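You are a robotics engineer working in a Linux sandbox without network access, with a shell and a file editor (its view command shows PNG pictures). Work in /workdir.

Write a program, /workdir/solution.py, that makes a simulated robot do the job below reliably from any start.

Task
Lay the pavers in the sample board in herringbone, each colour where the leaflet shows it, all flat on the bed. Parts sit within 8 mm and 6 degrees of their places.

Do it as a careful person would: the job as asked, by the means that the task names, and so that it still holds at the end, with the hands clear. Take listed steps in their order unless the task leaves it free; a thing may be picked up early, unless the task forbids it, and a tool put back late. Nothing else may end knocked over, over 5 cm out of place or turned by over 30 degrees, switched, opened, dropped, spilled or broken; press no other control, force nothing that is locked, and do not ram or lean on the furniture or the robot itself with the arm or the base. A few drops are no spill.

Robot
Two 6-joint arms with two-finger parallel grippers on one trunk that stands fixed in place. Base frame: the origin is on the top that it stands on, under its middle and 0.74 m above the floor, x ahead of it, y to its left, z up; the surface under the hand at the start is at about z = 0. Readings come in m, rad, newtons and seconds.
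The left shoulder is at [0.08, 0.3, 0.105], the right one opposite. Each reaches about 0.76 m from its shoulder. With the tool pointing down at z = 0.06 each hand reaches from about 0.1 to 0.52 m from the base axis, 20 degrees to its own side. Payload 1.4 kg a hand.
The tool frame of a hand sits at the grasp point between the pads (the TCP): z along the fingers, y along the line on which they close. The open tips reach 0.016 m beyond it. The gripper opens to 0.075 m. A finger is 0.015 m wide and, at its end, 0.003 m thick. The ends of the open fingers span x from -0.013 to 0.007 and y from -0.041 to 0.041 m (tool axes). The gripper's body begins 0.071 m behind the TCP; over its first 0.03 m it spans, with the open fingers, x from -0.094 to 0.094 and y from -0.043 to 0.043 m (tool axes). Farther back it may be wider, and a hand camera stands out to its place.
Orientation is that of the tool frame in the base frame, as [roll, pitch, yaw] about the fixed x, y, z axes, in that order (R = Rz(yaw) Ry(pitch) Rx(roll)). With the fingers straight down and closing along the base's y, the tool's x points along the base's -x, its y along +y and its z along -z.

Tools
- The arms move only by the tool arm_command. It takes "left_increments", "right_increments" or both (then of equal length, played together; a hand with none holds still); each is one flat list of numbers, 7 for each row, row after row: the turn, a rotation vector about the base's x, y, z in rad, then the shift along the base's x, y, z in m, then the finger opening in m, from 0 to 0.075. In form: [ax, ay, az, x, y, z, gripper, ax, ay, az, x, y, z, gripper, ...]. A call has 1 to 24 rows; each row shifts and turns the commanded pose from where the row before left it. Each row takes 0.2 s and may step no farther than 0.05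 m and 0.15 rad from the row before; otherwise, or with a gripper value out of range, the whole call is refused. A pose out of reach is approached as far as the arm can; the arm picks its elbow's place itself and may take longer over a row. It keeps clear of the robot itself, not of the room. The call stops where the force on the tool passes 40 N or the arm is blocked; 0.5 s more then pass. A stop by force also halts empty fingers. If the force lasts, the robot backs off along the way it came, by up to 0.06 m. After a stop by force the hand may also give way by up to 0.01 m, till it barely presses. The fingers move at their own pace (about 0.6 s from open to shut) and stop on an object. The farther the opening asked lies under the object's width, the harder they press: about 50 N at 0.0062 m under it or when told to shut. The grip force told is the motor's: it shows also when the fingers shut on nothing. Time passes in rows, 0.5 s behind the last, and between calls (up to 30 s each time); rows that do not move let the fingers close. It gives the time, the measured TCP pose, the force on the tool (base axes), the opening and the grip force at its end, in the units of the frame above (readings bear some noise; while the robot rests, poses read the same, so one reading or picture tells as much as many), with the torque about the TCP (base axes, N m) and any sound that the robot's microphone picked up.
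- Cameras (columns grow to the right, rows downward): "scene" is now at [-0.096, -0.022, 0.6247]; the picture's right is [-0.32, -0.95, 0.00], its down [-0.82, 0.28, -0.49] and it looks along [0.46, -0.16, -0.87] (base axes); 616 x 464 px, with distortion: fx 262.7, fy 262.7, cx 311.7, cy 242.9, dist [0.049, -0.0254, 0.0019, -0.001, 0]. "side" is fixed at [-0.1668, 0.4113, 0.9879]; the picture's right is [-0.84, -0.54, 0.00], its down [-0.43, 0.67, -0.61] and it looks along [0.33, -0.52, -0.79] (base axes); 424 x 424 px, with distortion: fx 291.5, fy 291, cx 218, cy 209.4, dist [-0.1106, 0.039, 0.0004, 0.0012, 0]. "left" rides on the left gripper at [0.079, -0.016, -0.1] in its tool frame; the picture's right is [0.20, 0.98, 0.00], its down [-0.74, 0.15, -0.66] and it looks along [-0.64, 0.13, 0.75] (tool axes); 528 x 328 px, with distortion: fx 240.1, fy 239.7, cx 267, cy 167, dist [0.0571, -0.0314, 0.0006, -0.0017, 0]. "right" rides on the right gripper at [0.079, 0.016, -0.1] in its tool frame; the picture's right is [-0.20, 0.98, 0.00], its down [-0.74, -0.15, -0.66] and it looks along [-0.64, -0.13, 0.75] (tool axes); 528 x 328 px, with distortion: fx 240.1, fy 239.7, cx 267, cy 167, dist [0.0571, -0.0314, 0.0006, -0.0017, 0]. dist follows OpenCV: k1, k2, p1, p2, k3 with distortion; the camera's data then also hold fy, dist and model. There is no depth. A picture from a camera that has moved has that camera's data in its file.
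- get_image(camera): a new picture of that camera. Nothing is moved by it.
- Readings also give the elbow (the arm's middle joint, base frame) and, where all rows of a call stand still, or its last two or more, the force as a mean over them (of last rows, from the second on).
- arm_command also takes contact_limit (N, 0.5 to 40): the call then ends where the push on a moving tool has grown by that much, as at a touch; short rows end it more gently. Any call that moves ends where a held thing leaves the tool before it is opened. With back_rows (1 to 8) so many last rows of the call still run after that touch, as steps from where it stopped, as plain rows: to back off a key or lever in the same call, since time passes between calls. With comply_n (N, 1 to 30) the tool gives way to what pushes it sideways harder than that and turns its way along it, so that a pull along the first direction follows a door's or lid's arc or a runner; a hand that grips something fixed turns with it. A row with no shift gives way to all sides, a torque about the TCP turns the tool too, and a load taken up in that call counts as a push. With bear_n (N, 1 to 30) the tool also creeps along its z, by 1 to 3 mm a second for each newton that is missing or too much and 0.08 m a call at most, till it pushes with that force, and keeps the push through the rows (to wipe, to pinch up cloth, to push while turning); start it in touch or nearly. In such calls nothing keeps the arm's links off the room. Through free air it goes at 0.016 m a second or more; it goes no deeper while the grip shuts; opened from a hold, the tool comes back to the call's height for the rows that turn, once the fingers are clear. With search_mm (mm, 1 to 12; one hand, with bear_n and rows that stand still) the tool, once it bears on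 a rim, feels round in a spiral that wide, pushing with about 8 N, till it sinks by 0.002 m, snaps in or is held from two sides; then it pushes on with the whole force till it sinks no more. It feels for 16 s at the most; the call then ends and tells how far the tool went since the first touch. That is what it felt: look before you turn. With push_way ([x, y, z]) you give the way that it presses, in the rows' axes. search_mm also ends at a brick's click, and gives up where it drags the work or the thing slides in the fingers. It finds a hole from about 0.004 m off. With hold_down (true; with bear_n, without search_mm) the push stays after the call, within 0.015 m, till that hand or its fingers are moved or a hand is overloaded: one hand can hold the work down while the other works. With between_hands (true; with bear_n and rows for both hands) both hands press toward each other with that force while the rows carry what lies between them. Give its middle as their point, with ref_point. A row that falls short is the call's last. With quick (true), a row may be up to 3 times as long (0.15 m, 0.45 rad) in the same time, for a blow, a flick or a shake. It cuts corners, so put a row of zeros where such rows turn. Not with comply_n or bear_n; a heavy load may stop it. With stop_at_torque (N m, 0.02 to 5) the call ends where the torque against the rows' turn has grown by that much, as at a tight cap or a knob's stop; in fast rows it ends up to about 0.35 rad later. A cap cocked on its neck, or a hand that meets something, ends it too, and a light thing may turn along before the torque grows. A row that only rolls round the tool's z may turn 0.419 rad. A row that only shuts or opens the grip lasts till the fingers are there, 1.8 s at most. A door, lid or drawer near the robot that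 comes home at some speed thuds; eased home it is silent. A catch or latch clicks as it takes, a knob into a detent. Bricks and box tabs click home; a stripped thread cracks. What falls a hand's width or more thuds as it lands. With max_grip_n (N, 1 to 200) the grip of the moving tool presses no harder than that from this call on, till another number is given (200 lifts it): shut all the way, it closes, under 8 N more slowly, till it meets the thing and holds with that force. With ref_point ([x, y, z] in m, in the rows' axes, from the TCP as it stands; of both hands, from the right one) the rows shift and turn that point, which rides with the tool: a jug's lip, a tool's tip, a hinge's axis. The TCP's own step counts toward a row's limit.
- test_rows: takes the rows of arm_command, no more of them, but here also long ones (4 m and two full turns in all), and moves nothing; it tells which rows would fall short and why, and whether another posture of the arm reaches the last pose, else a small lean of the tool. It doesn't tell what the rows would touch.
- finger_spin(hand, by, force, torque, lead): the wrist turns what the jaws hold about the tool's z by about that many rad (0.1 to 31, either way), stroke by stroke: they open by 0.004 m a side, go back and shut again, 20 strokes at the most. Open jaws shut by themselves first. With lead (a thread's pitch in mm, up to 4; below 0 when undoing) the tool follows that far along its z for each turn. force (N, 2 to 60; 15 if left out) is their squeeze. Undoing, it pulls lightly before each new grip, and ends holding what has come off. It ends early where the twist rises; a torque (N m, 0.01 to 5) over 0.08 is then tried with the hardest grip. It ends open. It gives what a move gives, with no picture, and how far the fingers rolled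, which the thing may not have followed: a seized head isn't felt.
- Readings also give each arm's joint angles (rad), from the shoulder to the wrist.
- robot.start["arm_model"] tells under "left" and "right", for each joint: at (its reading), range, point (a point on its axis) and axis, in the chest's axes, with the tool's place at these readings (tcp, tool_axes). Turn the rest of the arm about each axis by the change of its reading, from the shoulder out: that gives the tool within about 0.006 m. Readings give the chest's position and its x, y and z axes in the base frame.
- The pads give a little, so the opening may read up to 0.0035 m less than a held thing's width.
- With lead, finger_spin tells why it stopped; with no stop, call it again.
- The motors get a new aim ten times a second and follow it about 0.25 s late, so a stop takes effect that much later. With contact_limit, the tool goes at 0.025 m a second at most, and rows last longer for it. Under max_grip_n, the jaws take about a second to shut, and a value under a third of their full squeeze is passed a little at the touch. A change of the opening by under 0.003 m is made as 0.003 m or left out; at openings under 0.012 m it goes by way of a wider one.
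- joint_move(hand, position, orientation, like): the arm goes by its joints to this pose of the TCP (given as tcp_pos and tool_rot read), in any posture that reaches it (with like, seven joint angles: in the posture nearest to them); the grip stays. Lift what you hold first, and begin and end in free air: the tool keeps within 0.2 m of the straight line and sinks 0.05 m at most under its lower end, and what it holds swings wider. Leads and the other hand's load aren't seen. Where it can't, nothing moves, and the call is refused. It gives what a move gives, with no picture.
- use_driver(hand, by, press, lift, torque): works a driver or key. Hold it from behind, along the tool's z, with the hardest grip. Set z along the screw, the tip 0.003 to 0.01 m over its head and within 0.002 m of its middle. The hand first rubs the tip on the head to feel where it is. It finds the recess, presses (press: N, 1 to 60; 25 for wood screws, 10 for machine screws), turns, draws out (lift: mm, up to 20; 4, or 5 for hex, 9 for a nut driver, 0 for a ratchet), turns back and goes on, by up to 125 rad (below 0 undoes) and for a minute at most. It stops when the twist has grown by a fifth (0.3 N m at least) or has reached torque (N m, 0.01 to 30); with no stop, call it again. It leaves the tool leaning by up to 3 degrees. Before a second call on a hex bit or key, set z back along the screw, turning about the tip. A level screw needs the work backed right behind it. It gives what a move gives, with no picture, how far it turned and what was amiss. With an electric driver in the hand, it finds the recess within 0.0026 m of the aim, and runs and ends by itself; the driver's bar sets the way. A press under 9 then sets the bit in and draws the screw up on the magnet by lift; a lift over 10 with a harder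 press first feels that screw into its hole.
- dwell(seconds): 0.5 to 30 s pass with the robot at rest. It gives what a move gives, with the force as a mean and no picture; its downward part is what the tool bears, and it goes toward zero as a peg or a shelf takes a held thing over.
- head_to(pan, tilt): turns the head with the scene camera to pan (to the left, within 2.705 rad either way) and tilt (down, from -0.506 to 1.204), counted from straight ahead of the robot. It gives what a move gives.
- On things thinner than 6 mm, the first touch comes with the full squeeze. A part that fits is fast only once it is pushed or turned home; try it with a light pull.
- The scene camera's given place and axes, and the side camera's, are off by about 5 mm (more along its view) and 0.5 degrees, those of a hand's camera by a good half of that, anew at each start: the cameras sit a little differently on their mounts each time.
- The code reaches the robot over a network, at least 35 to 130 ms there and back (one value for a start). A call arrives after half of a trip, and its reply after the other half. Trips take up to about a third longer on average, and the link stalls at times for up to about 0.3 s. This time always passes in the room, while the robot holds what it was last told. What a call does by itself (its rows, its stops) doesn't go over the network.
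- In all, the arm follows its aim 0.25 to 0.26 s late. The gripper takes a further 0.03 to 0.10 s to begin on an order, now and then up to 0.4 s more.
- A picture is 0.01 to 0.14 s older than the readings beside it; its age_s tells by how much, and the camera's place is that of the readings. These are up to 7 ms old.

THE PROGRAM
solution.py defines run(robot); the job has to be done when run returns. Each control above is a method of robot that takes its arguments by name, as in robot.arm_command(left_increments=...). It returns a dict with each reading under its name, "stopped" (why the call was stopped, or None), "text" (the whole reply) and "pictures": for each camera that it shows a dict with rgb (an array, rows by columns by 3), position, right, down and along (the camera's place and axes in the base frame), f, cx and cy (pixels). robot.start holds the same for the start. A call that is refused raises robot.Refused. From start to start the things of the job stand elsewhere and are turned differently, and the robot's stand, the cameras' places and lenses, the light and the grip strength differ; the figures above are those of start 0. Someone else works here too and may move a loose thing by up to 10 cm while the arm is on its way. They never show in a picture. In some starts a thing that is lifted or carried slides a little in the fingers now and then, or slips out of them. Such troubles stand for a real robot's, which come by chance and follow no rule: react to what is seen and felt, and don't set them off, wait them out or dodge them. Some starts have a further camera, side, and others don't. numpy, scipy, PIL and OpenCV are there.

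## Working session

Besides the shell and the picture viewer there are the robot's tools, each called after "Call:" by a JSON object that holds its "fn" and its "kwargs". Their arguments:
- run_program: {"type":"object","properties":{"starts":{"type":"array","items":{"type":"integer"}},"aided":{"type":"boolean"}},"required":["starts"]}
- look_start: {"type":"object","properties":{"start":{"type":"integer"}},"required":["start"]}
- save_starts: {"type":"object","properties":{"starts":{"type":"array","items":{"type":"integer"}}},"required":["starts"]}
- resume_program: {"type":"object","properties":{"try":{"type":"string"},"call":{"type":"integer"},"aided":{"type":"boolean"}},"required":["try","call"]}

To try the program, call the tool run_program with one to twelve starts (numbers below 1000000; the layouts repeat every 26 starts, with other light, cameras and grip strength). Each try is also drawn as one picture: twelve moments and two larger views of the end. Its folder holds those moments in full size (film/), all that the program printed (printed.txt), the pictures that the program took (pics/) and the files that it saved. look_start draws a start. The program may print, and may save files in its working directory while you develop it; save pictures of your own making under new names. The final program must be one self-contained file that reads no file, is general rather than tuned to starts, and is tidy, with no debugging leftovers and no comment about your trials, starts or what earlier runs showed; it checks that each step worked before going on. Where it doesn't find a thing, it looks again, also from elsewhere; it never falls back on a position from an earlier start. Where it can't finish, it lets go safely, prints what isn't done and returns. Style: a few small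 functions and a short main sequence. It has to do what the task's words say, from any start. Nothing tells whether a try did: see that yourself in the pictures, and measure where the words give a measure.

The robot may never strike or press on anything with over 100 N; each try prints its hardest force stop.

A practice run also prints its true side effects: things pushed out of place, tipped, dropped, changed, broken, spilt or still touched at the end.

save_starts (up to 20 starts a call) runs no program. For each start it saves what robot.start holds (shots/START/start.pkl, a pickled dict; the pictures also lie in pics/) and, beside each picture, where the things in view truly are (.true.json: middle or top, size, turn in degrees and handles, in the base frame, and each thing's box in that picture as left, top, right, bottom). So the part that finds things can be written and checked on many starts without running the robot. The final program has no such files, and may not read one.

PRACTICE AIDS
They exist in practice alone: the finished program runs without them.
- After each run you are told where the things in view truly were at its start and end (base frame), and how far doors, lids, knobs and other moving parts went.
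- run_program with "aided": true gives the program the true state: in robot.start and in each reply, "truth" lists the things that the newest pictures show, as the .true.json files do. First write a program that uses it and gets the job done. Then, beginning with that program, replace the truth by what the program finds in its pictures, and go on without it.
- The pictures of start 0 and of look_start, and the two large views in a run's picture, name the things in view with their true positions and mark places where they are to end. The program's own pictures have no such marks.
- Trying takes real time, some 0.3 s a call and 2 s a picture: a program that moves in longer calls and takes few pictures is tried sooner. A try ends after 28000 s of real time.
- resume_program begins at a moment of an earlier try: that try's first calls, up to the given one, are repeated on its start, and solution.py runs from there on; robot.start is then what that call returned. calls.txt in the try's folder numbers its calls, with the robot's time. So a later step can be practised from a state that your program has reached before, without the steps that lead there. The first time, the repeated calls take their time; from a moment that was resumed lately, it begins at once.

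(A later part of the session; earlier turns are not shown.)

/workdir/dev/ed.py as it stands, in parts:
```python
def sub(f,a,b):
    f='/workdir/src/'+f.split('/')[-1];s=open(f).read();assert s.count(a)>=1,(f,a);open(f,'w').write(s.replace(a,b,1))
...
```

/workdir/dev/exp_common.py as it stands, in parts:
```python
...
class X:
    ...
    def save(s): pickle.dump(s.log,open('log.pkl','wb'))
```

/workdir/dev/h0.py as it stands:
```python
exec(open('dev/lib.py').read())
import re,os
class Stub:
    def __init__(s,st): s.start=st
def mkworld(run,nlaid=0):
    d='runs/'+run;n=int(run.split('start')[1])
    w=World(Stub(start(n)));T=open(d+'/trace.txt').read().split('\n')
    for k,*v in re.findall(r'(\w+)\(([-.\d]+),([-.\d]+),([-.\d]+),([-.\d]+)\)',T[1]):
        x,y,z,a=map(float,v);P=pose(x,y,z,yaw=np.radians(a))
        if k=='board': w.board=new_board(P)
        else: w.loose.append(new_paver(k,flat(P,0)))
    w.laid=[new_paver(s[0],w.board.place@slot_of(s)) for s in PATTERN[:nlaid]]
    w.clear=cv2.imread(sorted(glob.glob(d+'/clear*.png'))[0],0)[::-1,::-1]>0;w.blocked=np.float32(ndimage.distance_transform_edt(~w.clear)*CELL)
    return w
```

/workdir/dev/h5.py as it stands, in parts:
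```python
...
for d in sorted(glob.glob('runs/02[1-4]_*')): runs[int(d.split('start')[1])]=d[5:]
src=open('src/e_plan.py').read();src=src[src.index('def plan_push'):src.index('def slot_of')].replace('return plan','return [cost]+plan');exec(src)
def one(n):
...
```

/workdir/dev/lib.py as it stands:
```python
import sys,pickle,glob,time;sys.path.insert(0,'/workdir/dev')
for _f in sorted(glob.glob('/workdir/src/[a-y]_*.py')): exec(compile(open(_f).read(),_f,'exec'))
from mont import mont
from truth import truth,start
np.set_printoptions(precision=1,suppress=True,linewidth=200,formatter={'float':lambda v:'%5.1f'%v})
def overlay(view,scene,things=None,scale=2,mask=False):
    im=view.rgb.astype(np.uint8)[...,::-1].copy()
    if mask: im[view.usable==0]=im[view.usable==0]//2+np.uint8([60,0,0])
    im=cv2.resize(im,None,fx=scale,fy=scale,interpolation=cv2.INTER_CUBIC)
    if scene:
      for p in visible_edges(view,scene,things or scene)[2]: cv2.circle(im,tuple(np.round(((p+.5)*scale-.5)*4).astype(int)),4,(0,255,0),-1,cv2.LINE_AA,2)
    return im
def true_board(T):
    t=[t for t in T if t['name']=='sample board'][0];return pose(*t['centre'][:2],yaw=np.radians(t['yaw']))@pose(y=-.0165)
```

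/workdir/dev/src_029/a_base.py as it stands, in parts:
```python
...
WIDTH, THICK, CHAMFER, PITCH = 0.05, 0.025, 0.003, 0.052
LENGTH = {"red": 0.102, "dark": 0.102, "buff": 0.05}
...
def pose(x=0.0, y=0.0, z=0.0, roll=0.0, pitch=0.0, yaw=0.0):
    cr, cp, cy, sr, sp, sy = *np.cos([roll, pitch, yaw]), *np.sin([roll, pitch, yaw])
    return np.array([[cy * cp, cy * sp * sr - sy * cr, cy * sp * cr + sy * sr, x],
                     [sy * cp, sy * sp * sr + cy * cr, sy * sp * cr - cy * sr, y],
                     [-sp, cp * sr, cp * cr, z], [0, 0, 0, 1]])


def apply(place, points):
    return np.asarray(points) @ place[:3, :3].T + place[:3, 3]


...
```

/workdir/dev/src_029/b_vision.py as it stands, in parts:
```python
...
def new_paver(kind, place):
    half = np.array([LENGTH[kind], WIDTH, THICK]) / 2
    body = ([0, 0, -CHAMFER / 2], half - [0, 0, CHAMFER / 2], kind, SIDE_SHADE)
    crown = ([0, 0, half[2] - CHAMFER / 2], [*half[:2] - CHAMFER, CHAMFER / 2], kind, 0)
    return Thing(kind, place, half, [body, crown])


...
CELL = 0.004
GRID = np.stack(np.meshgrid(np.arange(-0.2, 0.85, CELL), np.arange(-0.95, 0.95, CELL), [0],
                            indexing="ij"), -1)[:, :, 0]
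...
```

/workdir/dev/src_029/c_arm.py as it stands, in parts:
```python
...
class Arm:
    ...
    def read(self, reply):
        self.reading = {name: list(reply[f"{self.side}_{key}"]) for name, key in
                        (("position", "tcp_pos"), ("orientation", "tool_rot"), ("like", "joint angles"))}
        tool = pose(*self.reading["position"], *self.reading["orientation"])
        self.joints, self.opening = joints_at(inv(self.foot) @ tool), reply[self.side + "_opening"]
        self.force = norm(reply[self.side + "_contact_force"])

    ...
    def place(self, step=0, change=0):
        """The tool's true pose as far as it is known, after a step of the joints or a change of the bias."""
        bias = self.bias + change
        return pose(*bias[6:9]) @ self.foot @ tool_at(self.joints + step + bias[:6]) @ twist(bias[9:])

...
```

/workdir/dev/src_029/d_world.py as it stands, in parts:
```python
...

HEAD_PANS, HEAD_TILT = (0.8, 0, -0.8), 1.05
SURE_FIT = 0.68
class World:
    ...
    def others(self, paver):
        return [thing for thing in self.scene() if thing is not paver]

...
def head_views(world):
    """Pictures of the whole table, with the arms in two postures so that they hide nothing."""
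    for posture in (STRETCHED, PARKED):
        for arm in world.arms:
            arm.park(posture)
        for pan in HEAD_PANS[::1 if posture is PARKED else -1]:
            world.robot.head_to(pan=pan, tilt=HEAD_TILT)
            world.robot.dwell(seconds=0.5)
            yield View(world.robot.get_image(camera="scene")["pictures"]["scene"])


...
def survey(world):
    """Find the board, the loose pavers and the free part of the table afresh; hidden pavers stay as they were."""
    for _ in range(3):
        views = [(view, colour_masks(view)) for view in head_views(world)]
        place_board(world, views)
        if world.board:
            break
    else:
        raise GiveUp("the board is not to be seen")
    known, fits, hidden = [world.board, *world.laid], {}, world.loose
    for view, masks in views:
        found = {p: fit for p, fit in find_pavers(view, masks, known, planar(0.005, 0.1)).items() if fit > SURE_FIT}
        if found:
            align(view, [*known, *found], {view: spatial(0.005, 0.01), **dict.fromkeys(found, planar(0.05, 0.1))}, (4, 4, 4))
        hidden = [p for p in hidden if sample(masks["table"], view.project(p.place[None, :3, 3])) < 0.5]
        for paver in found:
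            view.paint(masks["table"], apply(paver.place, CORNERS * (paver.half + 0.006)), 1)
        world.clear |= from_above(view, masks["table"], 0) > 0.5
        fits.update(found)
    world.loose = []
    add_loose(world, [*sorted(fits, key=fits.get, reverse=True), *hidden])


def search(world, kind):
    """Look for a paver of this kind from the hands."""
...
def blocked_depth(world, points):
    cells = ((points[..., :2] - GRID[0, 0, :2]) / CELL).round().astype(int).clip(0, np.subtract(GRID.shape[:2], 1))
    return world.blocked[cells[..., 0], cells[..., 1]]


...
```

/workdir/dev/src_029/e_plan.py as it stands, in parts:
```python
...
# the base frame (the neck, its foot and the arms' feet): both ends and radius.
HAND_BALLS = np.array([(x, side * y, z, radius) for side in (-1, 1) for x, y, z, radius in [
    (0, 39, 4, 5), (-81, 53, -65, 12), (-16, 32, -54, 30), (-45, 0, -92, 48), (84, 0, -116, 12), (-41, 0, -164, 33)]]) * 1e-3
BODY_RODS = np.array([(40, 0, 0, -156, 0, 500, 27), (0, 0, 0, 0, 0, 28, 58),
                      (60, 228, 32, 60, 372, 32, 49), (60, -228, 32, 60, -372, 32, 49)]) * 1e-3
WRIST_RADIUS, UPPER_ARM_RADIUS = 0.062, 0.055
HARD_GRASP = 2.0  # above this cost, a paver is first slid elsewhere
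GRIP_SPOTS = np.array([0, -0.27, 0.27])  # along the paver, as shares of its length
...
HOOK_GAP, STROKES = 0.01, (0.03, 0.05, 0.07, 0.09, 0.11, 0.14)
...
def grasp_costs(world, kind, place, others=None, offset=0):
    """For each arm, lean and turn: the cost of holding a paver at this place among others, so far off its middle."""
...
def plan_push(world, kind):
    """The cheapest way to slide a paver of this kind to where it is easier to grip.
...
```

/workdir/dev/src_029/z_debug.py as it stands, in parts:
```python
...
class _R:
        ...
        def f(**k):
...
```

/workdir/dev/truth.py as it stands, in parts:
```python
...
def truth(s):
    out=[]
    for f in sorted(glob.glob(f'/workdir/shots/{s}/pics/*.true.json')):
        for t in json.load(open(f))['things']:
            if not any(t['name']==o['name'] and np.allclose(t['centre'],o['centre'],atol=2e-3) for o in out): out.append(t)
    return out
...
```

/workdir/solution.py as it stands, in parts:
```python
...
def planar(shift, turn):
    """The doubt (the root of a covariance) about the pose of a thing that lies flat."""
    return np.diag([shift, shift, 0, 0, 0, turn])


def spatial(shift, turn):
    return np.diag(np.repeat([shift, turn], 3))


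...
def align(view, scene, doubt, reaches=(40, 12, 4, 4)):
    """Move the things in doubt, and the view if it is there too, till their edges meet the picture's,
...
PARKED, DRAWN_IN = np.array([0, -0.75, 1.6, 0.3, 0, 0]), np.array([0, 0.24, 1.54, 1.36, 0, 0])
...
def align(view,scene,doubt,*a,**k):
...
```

```bash
cd /workdir; cat dev/truth.py | head -30; cat > dev/q1.py <<'E'
exec(open('dev/h0.py').read())
P=[];B=[]
for n in range(26):
    T=truth(n)
    ps=[t for t in T if 'paver' in t['name']]
    b=[t for t in T if t['name']=='sample board'][0];B.append([*b['centre'][:2],b['yaw'],len(ps)])
    P+=[[*t['centre'][:2],t['yaw'],'half' in t['name'],n] for t in ps]
P=np.array(P,float);B=np.array(B);np.save('dev/pavers.npy',P)
np.set_printoptions(formatter={'float':lambda v:'%6.3f'%v})
print(B)
ft=np.minimum(norm(P[:,:2]-[.06,.3],axis=1),norm(P[:,:2]-[.06,-.3],axis=1))
print('foot',np.sort(ft)[:12],np.sort(ft)[-12:]);print('pole',np.sort(norm(P[:,:2],axis=1))[:20]);print('x',np.sort(P[:,0])[:15])
im=np.full((500,900,3),255,np.uint8);f=lambda p:(int(450-p[1]*500),int(420-p[0]*500))
for p in P: cv2.circle(im,f(p),3,(0,160,255) if p[3] else (0,0,200),-1)
for p in B: cv2.drawMarker(im,f(p),(0,140,0),cv2.MARKER_CROSS,10)
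for c in ((0,0),(.06,.3),(.06,-.3)): cv2.circle(im,f(c),22,(0,0,0),1)
cv2.imwrite('dev/dist.png',im)
E
python dev/q1.py
```

```text
import json,glob,numpy as np,pickle
def truth(s):
    out=[]
    for f in sorted(glob.glob(f'/workdir/shots/{s}/pics/*.true.json')):
        for t in json.load(open(f))['things']:
            if not any(t['name']==o['name'] and np.allclose(t['centre'],o['centre'],atol=2e-3) for o in out): out.append(t)
    return out
def start(s): return pickle.load(open(f'/workdir/shots/{s}/start.pkl','rb'))
if __name__=='__main__':
  for s in range(40):
    T=truth(s); d=start(s)
    from collections import Counter
    b=[t for t in T if t['name']=='sample board'][0]
    x=[t for t in T if t['name'].startswith('box')]
    p=d['pictures']['scene']
    print(s,dict(Counter(t['name'][:4] for t in T)),b['centre'],b['size'],b['yaw'],[ (t['centre'][:2]) for t in x],{tuple(t['size']) for t in T if 'paver' in t['name']},list(d['pictures'])[3:],p['position'],p['f'],p['rgb'].shape[:2],d['pictures']['left']['f'],d['pictures']['left']['rgb'].shape[:2])
def true_bodies(s):
    import vis
    T=truth(s);out=[];k=0
    for t in T:
        if t['name']=='sample board': out.append(vis.Body(vis.flat(*t['centre'][:2],0,np.radians(t['yaw']))@vis.flat(0,-.0165,0),vis.board_parts()))
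    d=start(s)
    for t in T:
        if 'paver' in t['name']:
            col='buff'
            if 'clay' in t['name']:
                col='dark'
                for ss in (s%26,s%26+26):
                  if ss<40:
                    for p in start(ss)['pictures'].values():
[[ 0.332 -0.264 -89.000 14.000]
 [ 0.368 -0.247 177.000 14.000]
 [ 0.408 -0.313 -91.000 14.000]
 [ 0.377  0.016 179.000 14.000]
 [ 0.402  0.180 91.000 14.000]
 [ 0.310 -0.292  7.000 14.000]
 [ 0.260  0.013 -88.000 13.000]
 [ 0.398  0.099 86.000 14.000]
 [ 0.395 -0.192 -92.000 14.000]
 [ 0.330 -0.156 -88.000 14.000]
 [ 0.363  0.219 -90.000 14.000]
 [ 0.386 -0.228 -88.000 14.000]
 [ 0.409  0.204 -86.000 14.000]
 [ 0.364  0.300 -90.000 14.000]
 [ 0.388  0.086 -96.000 14.000]
 [ 0.375  0.015 -87.000 14.000]
 [ 0.342  0.209 -92.000 14.000]
 [ 0.381  0.088 -86.000 14.000]
 [ 0.307  0.134 -88.000 14.000]
 [ 0.386 -0.017 -89.000 14.000]
 [ 0.369  0.311 -95.000 14.000]
 [ 0.364  0.200 -90.000 14.000]
 [ 0.383  0.113 -91.000 14.000]
 [ 0.397 -0.214 -96.000 14.000]
 [ 0.307 -0.311 177.000 14.000]
 [ 0.364 -0.251 -86.000 14.000]]
foot [ 0.111  0.118  0.118  0.124  0.124  0.127  0.129  0.129  0.132  0.134  0.136  0.142] [ 0.607  0.610  0.616  0.616  0.620  0.623  0.623  0.624  0.636  0.638  0.643  0.652]
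pole [ 0.103  0.104  0.108  0.110  0.111  0.113  0.114  0.125  0.125  0.127  0.127  0.130  0.136  0.137  0.137  0.140  0.142  0.145  0.147  0.147]
x [-0.004  0.018  0.030  0.042  0.045  0.058  0.064  0.067  0.068  0.074  0.076  0.077  0.077  0.084  0.095]
```

View /workdir/dev/dist.png

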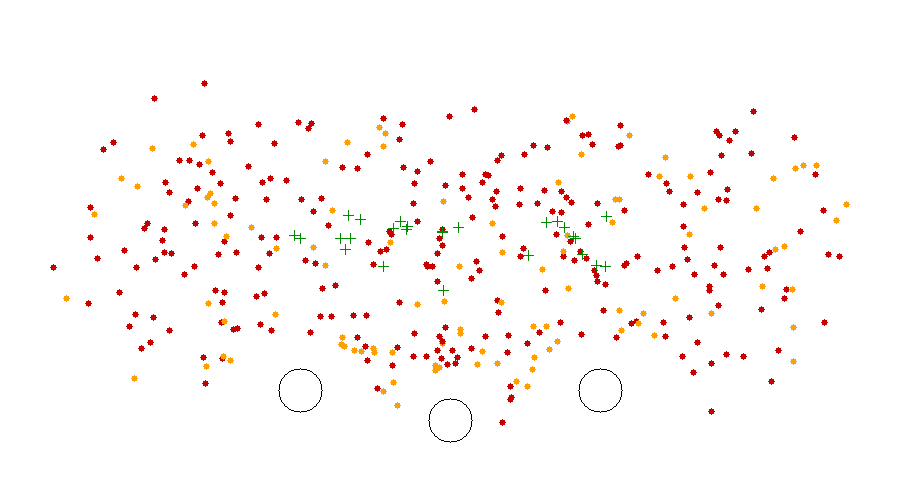

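```bash
cd /workdir; cat > dev/q2.py <<'E'
exec(open('dev/h0.py').read())
L=pickle.load(open('runs/029_start301/log.pkl','rb'));start=lambda n:L[0][2]
w=mkworld('029_start301',0)
kind=sys.argv[1];rng=np.random.default_rng(1);out=[]
def best(p):
    return min((grasp_costs(w,kind,p.place,w.others(p),o)+1.2*(o!=0)).min() for o in GRIP_SPOTS*LENGTH[kind])
t0=time.time()
for x in np.arange(-.04,.22,.02):
  for y in np.arange(0,.5,.02):
    for yaw in np.arange(0,np.pi/(2 if kind=='buff' else 1)-.01,np.pi/6):
      p=new_paver(kind,pose(x,y,THICK/2,yaw=yaw));w.loose=[p]
      if norm([x,y])<.10 or norm([x-.06,y-.3])<.11: continue
      if blocked_depth(w,apply(p.place,p.points)).max()>0.012: continue
      c=best(p);n=0;c0=c;pc=0
      while c>HARD_GRASP and n<4:
          pl=plan_push(w,kind)
          if not pl: break
          n+=1;d=apply(inv(p.place),pl[3][:3,3]);p.place=p.place@pose(*d*(1-HOOK_GAP/norm(d)));c=best(p)
      out.append((x,y,yaw,c0,n,c))
np.save(f'dev/cov_{kind}.npy',out);print(len(out),time.time()-t0)
E
(timeout 560 python dev/q2.py red & timeout 560 python dev/q2.py buff; wait)
```

```text
568 93.40135145187378
1051 241.67475652694702
```

```bash
cd /workdir; cat > dev/q3.py <<'E'
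import numpy as np,sys
for k in ('red','buff'):
    o=np.load(f'dev/cov_{k}.npy');print(k,len(o),'direct',(o[:,3]<=2).mean().round(2),'after push',(o[:,5]<=2).mean().round(2),'finite',np.isfinite(o[:,5]).mean().round(3))
    xs=np.unique(o[:,0]);ys=np.unique(o[:,1])
    print('      '+' '.join('%3.0f'%(y*100) for y in ys))
    for x in xs[::-1]:
        s='%5.2f '%x
        for y in ys:
            m=o[(o[:,0]==x)&(o[:,1]==y)]
            s+='    ' if not len(m) else ('  . ' if (m[:,3]<=2).all() else '  p ' if (m[:,5]<=2).all() else ' %dX '%(~np.isfinite(m[:,5])).sum() if not np.isfinite(m[:,5]).all() else '%3.0f '%m[:,5].max())
        print(s)
E
python dev/q3.py
```

```text
red 1051 direct 0.85 after push 1.0 finite 0.996
        0   2   4   6   8  10  12  14  16  18  20  22  24  26  28  30  32  34  36  38  40  42  44  46  48
 0.20   .   .   .   .   .   .   p   p   .   .   .   .   .   .   .   .   .   .   .   .   .   .   .   .   . 
 0.18   .   .   .   .   .   .   .   .   .   .   .   .   .   .   p   p   .   .   .   .   .   .   .   .   . 
 0.16   .   .   .   .   .   .   .   .   .   .   .   p   p                           p   .   .   .   .   . 
 0.14   .   .   .   .   .   .   .   .   .   p   p   p                                       p   .   .   . 
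 0.12   .   .   .   .   .   .   .   .   p   p   p                                           p   p   .   . 
 0.10   p   p   .   .   .   .   .   .   p   p                                               p   p   .   . 
 0.08                   .   .   .   p   p   p                                               p   p   p   . 
 0.06                   p   .   .   p   p   p                                               p   p   p   . 
 0.04                       .   .   p   p   p                                               p   p   p   . 
 0.02                       p   .   p   p   p                                               p   p   .   . 
 0.00                       p   .   .   p   p   p                                      1X   p   p   .   . 
-0.02                       p   .   .   .   p   p   p                              1X   p   p   .   .   . 
-0.04                       p   .   .   .   .   p   p   p                      2X   p   p   p   .   .   . 
buff 568 direct 0.9 after push 1.0 finite 0.998
        0   2   4   6   8  10  12  14  16  18  20  22  24  26  28  30  32  34  36  38  40  42  44  46  48
 0.20   .   .   .   .   .   .   .   .   .   .   .   .   .   .   .   .   .   .   .   .   .   .   .   .   . 
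 0.18   .   .   .   .   .   .   .   .   .   .   .   .   .   .   .   .   .   .   .   .   .   .   .   .   . 
 0.16   .   .   .   .   .   .   .   .   .   .   .   .   p                           .   .   .   .   .   . 
 0.14   .   .   .   .   .   .   .   .   .   .   .   .                                       .   .   .   . 
 0.12   .   .   .   .   .   .   .   .   .   .   p                                           .   .   .   . 
 0.10   .   .   .   .   .   .   .   .   .   p                                               p   .   .   . 
 0.08                   .   .   .   .   p   p                                               p   p   .   . 
 0.06                   .   .   .   .   p   .                                               p   .   .   . 
 0.04                       .   .   .   p   p                                               p   p   .   . 
 0.02                       p   .   .   p   p                                               p   .   .   . 
 0.00                       p   .   .   .   p   p                                       p   p   .   .   . 
-0.02                       .   .   .   .   .   p   p                               p   p   p   .   .   . 
-0.04                       p   .   .   .   .   p   p   p                      1X   p   p   .   .   .   . 
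```

```bash
cd /workdir; cat > dev/q4.py <<'E'
exec(open('dev/h0.py').read())
L=pickle.load(open('runs/029_start301/log.pkl','rb'));start=lambda n:L[0][2]
w=mkworld('029_start301',0)
w.clear|=(GRID[...,1]>.36)&(GRID[...,0]>.15);w.blocked=np.float32(ndimage.distance_transform_edt(~w.clear)*CELL)
kind=sys.argv[1]
def best(p):
    return min((grasp_costs(w,kind,p.place,w.others(p),o)+1.2*(o!=0)).min() for o in GRIP_SPOTS*LENGTH[kind])
for r in np.arange(.54,.77,.02):
    s='%s %.2f '%(kind,r)
    for yaw in np.arange(0,np.pi/(2 if kind=='buff' else 1)-.01,np.pi/12):
      p=new_paver(kind,pose(.06,.3,yaw=.7)@pose(r,0,THICK/2,yaw=yaw));w.loose=[p]
      c=best(p);n=0;c0=c
      while c>HARD_GRASP and n<5:
          pl=plan_push(w,kind)
          if not pl: break
          n+=1;d=apply(inv(p.place),pl[3][:3,3]);p.place=p.place@pose(*d*(1-HOOK_GAP/norm(d)));c=best(p)
      s+=' %d:%4.1f'%(n,c)
    print(s,flush=True)
E
(timeout 560 python dev/q4.py red > dev/o1.txt & timeout 560 python dev/q4.py buff > dev/o2.txt; wait); cat dev/o1.txt dev/o2.txt
```

```text
red 0.54  0: 1.6 0: 1.8 1: 0.1 1: 0.1 0: 0.6 1: 0.0 1: 0.0 1: 0.0 0: 0.6 1: 0.1 1: 0.1 0: 1.8
red 0.56  1: 0.1 1: 0.1 1: 0.1 1: 0.1 0: 0.7 1: 0.1 1: 0.0 1: 0.1 0: 0.7 1: 0.1 1: 0.1 1: 0.1
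red 0.58  1: 0.1 1: 0.1 1: 0.1 1: 0.1 1: 0.1 1: 0.1 1: 0.0 1: 0.1 1: 0.1 1: 0.1 1: 0.1 1: 0.1
red 0.60  1: 0.1 1: 0.1 1: 0.1 1: 0.8 1: 0.1 1: 0.1 1: 0.3 1: 0.1 1: 0.1 1: 0.8 1: 0.1 1: 0.1
red 0.62  1: 0.1 1: 0.1 1: 0.4 1: 1.8 1: 1.1 1: 0.1 2: 0.0 1: 0.1 1: 1.1 1: 1.8 1: 0.4 1: 0.1
red 0.64  1: 0.1 1: 0.2 1: 1.5 2: 0.1 2: 0.1 1: 0.2 2: 0.0 1: 0.2 2: 0.1 2: 0.1 1: 1.5 1: 0.2
red 0.66  5: inf 2: 0.1 2: 0.1 2: 0.1 2: 0.1 1: 0.5 2: 0.0 1: 0.5 2: 0.1 2: 0.1 2: 0.1 2: 0.1
red 0.68  5: inf 5: inf 2: 0.1 2: 0.1 2: 0.1 2: 0.1 5: inf 2: 0.1 2: 0.1 2: 0.1 2: 0.1 5: inf
red 0.70  5: inf 5: inf 2: 1.4 0: inf 0: inf 3: 0.1 5: inf 3: 0.1 0: inf 0: inf 2: 1.4 5: inf
red 0.72  3: inf 0: inf 0: inf 0: inf 0: inf 0: inf 4: inf 0: inf 0: inf 0: inf 0: inf 0: inf
red 0.74  0: inf 0: inf 0: inf 0: inf 0: inf 0: inf 0: inf 0: inf 0: inf 0: inf 0: inf 0: inf
red 0.76  0: inf 0: inf 0: inf 0: inf 0: inf 0: inf 0: inf 0: inf 0: inf 0: inf 0: inf 0: inf
buff 0.54  1: 0.1 1: 0.0 0: 0.6 1: 0.1 0: 0.6 1: 0.0
buff 0.56  1: 0.1 1: 0.1 0: 0.7 1: 0.1 0: 0.7 1: 0.1
buff 0.58  1: 0.1 1: 0.1 1: 0.1 1: 0.1 1: 0.1 1: 0.1
buff 0.60  1: 0.1 1: 0.1 1: 0.1 1: 0.8 1: 0.1 1: 0.1
buff 0.62  1: 0.1 1: 0.1 1: 0.4 2: 0.1 1: 0.4 1: 0.1
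buff 0.64  1: 0.1 1: 0.2 2: 0.1 2: 0.1 2: 0.1 1: 0.2
buff 0.66  1: 1.2 1: 0.5 2: 0.1 2: 0.1 2: 0.1 1: 0.5
buff 0.68  5: inf 2: 0.1 2: 0.1 2: 0.1 2: 0.1 2: 0.1
buff 0.70  5: inf 3: 0.1 2: 0.4 0: inf 2: 0.4 3: 0.1
buff 0.72  3: inf 0: inf 0: inf 0: inf 0: inf 0: inf
buff 0.74  0: inf 0: inf 0: inf 0: inf 0: inf 0: inf
buff 0.76  0: inf 0: inf 0: inf 0: inf 0: inf 0: inf
```

```bash
cd /workdir; cat > dev/q5.py <<'E'
import re,glob,numpy as np
from numpy.linalg import norm
ft=lambda p:min(norm(np.subtract(p,[.06,.3])),norm(np.subtract(p,[.06,-.3])))
for f in sorted(glob.glob('runs/0[12][0-9]_*/trace.txt')+glob.glob('runs/03*/trace.txt')):
    T=open(f).read().split('\n');last=None;k=0;fill=0
    for i,l in enumerate(T):
        if 'FILL' in l: fill+=1
        m=re.search(r' (pick|push) (left|right) (\w+)\(([-.\d]+),([-.\d]+)',l)
        if m: last=(m[1],m[3],float(m[4]),float(m[5]));k+=1;went=0
        if '  go True' in l: went+=1 if last else 0
        if last and ('pick failed' in l or (last[0]=='push' and 'fallen' in l and went==0)):
            for l2 in T[i:i+25]:
                m=re.search(r'fallen (0\.[6-9]\d) \w+\(([-.\d]+),([-.\d]+)',l2)
                if m:
                    q=(float(m[2]),float(m[3]));d=norm(np.subtract(q,last[2:]))
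                    if d>.02: print(f[5:17],'fill',fill,'appr',k,last,'->',q,'d %.3f foot %.2f -> %.2f'%(d,ft(last[2:]),ft(q)))
                    break
            last=None
E
python dev/q5.py
```

```text
018_start0/t fill 7 appr 8 ('pick', 'dark', 0.5, 0.214) -> (0.581, 0.209) d 0.081 foot 0.45 -> 0.53
018_start10/ fill 5 appr 5 ('pick', 'red', 0.362, 0.446) -> (0.452, 0.474) d 0.094 foot 0.34 -> 0.43
018_start19/ fill 2 appr 3 ('pick', 'dark', 0.159, -0.121) -> (0.151, -0.225) d 0.104 foot 0.20 -> 0.12
018_start24/ fill 2 appr 2 ('pick', 'dark', 0.283, 0.017) -> (0.27, 0.101) d 0.085 foot 0.36 -> 0.29
018_start7/t fill 2 appr 2 ('pick', 'dark', 0.425, -0.214) -> (0.434, -0.149) d 0.066 foot 0.37 -> 0.40
021_start20/ fill 3 appr 3 ('pick', 'dark', 0.185, 0.637) -> (0.233, 0.71) d 0.087 foot 0.36 -> 0.45
022_start13/ fill 11 appr 14 ('pick', 'dark', 0.451, -0.024) -> (0.471, -0.031) d 0.021 foot 0.48 -> 0.49
022_start15/ fill 1 appr 1 ('pick', 'buff', 0.389, 0.399) -> (0.437, 0.342) d 0.075 foot 0.34 -> 0.38
022_start3/t fill 9 appr 10 ('pick', 'red', 0.099, 0.51) -> (0.045, 0.506) d 0.054 foot 0.21 -> 0.21
022_start8/t fill 7 appr 7 ('pick', 'dark', 0.344, 0.146) -> (0.356, 0.073) d 0.074 foot 0.32 -> 0.37
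023_start14/ fill 2 appr 3 ('pick', 'dark', 0.484, 0.363) -> (0.577, 0.386) d 0.096 foot 0.43 -> 0.52
023_start16/ fill 1 appr 1 ('pick', 'buff', 0.392, -0.09) -> (0.368, -0.03) d 0.065 foot 0.39 -> 0.41
023_start3/t fill 1 appr 2 ('pick', 'buff', 0.217, -0.349) -> (0.3, -0.392) d 0.093 foot 0.16 -> 0.26
023_start4/t fill 2 appr 3 ('pick', 'dark', 0.43, 0.53) -> (0.435, 0.595) d 0.065 foot 0.44 -> 0.48
024_start0/t fill 4 appr 4 ('pick', 'buff', 0.144, -0.207) -> (0.16, -0.304) d 0.098 foot 0.13 -> 0.10
024_start1/t fill 2 appr 2 ('pick', 'dark', 0.138, -0.553) -> (0.178, -0.489) d 0.075 foot 0.26 -> 0.22
024_start20/ fill 3 appr 4 ('pick', 'dark', 0.187, 0.639) -> (0.199, 0.722) d 0.084 foot 0.36 -> 0.44
026_start3/t fill 9 appr 10 ('pick', 'red', 0.254, 0.259) -> (0.247, 0.356) d 0.097 foot 0.20 -> 0.20
026_start6/t fill 2 appr 4 ('pick', 'dark', 0.504, 0.102) -> (0.481, 0.041) d 0.065 foot 0.49 -> 0.49
027_start102 fill 1 appr 1 ('pick', 'buff', 0.23, -0.106) -> (0.16, -0.087) d 0.073 foot 0.26 -> 0.24
027_start111 fill 1 appr 1 ('pick', 'buff', 0.271, -0.238) -> (0.295, -0.174) d 0.068 foot 0.22 -> 0.27
028_start102 fill 1 appr 1 ('pick', 'red', -0.005, -0.1) -> (-0.095, -0.154) d 0.105 foot 0.21 -> 0.21
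029_start300 fill 12 appr 14 ('pick', 'buff', 0.489, -0.421) -> (0.545, -0.432) d 0.057 foot 0.45 -> 0.50
029_start302 fill 2 appr 2 ('pick', 'dark', 0.256, 0.664) -> (0.317, 0.713) d 0.078 foot 0.41 -> 0.49
029_start304 fill 6 appr 6 ('pick', 'red', 0.072, 0.484) -> (0.136, 0.456) d 0.070 foot 0.18 -> 0.17
030_start312 fill 4 appr 4 ('push', 'buff', 0.397, -0.788) -> (0.353, -0.754) d 0.056 foot 0.59 -> 0.54
030_start315 fill 2 appr 3 ('pick', 'dark', 0.103, 0.508) -> (0.179, 0.556) d 0.090 foot 0.21 -> 0.28
030_start319 fill 4 appr 4 ('pick', 'buff', 0.441, 0.49) -> (0.535, 0.51) d 0.096 foot 0.43 -> 0.52
```

```bash
cd /workdir; python - <<'E'
exec(open('dev/ed.py').read())
sub('d_world.py','HEAD_PANS, HEAD_TILT = (0.8, 0, -0.8), 1.05','HEAD_PANS, HEAD_TILT = (0.8, -0.8, 0), 1.05')
sub('d_world.py','for pan in HEAD_PANS[::1 if posture is PARKED else -1]:','for pan in HEAD_PANS:')
E
tail -c 200 src/b_vision.py | od -c | tail -3; dev/mk.sh clean; grep -n -B3 '^# -----' solution.py | head -70; awk 'length>120' solution.py | wc -l; python -m pyflakes solution.py 2>&1 | head; ls runs/030_start322 | grep -v '^ov' ; ls runs/030_start322/film; grep -n "truth\|open(\|start [0-9]" solution.py
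```

```text
0000260   ]       f   o   r       p   a   v   e   r       i   n       f
0000300   o   u   n   d   }  \n  \n  \n
0000310
1432 solution.py
14-from scipy.spatial import ConvexHull
15-from scipy.spatial.transform import Rotation
16-
17:# ---------------------------------------------------------------- the job
--
41-    """The held paver has left the fingers."""
42-
43-
44:# ---------------------------------------------------------------- poses (4 x 4 matrices)
--
84-    return np.diag(np.repeat([shift, turn], 3))
85-
86-
87:# ---------------------------------------------------------------- things and pictures
--
201-        return depth, tone
202-
203-
204:# ---------------------------------------------------------------- fitting models to edges
--
301-    return {t: support[owner == k].sum() / max((owner == k).sum(), 10) for k, t in enumerate(things)}
302-
303-
304:# ---------------------------------------------------------------- finding things on the table
--
377-    return {paver: align(view, known + found, {paver: doubt}, (4, 4))[paver] for paver in found}
378-
379-
380:# ---------------------------------------------------------------- the arms
--
676-        self.covariance = self.covariance * np.outer(keep, keep) + np.diag((share * BIAS_DOUBT) ** 2)
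677-
678-
679:# ---------------------------------------------------------------- what stands where
--
854-        pavers = [new_paver(lost.kind, place) for place in places if best > 5]
855-        fits = {p: align(view, scene + [p], {p: doubt}, (4, 4))[p] - handicap for p in pavers}
856-        yield from ((fits[p], p.place) for p in sorted(fits, key=fits.get, reverse=True))
857:# ---------------------------------------------------------------- planning
--
1051-    return [world.board.place @ aims[k] for k in (6, 5, 2)]
1052-
1053-
1054:# ---------------------------------------------------------------- picking and laying
2
python3.13: No module named pyflakes
align.pkl
calls.txt
clear0024.png
film
film.png
log.pkl
pics
printed.txt
solution.py
trace.txt
00_0s.png
01_33s.png
02_86s.png
03_136s.png
04_218s.png
05_342s.png
06_557s.png
07_694s.png
08_870s.png
09_1073s.png
10_1322s.png
11_1615s.png
```

```bash
cd /workdir; printf '\n\n' >> src/d_world.py; awk 'length>120{print FILENAME": "FNR": "$0}' src/[a-y]*.py; python - <<'E'
exec(open('dev/ed.py').read())
sub('d_world.py','''            align(view, [*known, *found], {view: spatial(0.005, 0.01), **dict.fromkeys(found, planar(0.05, 0.1))}, (4, 4, 4))
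''','''            doubt = {view: spatial(0.005, 0.01), **dict.fromkeys(found, planar(0.05, 0.1))}
            align(view, [*known, *found], doubt, (4, 4, 4))
''')
sub('e_plan.py','''HAND_BALLS = np.array([(x, side * y, z, radius) for side in (-1, 1) for x, y, z, radius in [
    (0, 39, 4, 5), (-81, 53, -65, 12), (-16, 32, -54, 30), (-45, 0, -92, 48), (84, 0, -116, 12), (-41, 0, -164, 33)]]) * 1e-3
''','''HAND_BALLS = np.array([(x, side * y, z, radius) for side in (-1, 1) for x, y, z, radius in [
    (0, 39, 4, 5), (-81, 53, -65, 12), (-16, 32, -54, 30), (-45, 0, -92, 48), (84, 0, -116, 12),
    (-41, 0, -164, 33)]]) * 1e-3
''')
E
dev/mk.sh clean; awk 'length>120' solution.py | wc -l; python - <<'E'
import ast,re
s=open('/workdir/solution.py').read();t=ast.parse(s)
names=set()
for n in ast.walk(t):
    if isinstance(n,(ast.FunctionDef,ast.ClassDef)): names.add(n.name)
for n in t.body:
    if isinstance(n,ast.Assign):
        for x in ast.walk(n.targets[0]):
            if isinstance(x,ast.Name): names.add(x.id)
    if isinstance(n,(ast.Import,ast.ImportFrom)): names|={a.asname or a.name for a in n.names}
print('used once:',[n for n in names if len(re.findall(r'\b'+n+r'\b',s))<2])
f=sorted([(n.end_lineno-n.lineno+1,n.name) for n in ast.walk(t) if isinstance(n,ast.FunctionDef)])[::-1];print(len(f),f[:8])
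E
rm -rf dev/src_031; cp -r src dev/src_031; md5sum solution.py; tail -25 solution.py
```

```text
src/d_world.py: 85:             align(view, [*known, *found], {view: spatial(0.005, 0.01), **dict.fromkeys(found, planar(0.05, 0.1))}, (4, 4, 4))
src/e_plan.py: 11:     (0, 39, 4, 5), (-81, 53, -65, 12), (-16, 32, -54, 30), (-45, 0, -92, 48), (84, 0, -116, 12), (-41, 0, -164, 33)]]) * 1e-3
1436 solution.py
0
used once: ['run']
128 [(29, 'align'), (24, 'fallen_poses'), (23, 'play'), (22, 'survey'), (22, 'recover'), (21, 'plan_carry'), (19, 'visible_edges'), (19, 'render')]
a5ce168b7d4de0237abae6f4db554610  solution.py
def fill(world, step):
    """Bring a paver of the step's colour into the step's slot."""
    kind, count = step[0], len(world.laid)
    for _ in range(20):
        find(world, kind)
        advance(world, kind, slot_of(step))
        if len(world.laid) > count:
            return
    raise GiveUp(f"no {kind} paver could be brought to its place")


def run(robot):
    world = World(robot)
    try:
        survey(world)
        for step in PATTERN:
            fill(world, step)
    except (GiveUp, robot.Refused) as reason:
        print(f"Not done: {reason}; {len(world.laid)} of {len(PATTERN)} pavers are laid.")
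    for arm in world.arms:
        with suppress(Slipped):
            if arm.held:
                put_aside(world, arm)
        arm.held = None
        arm.park(PARKED)
```

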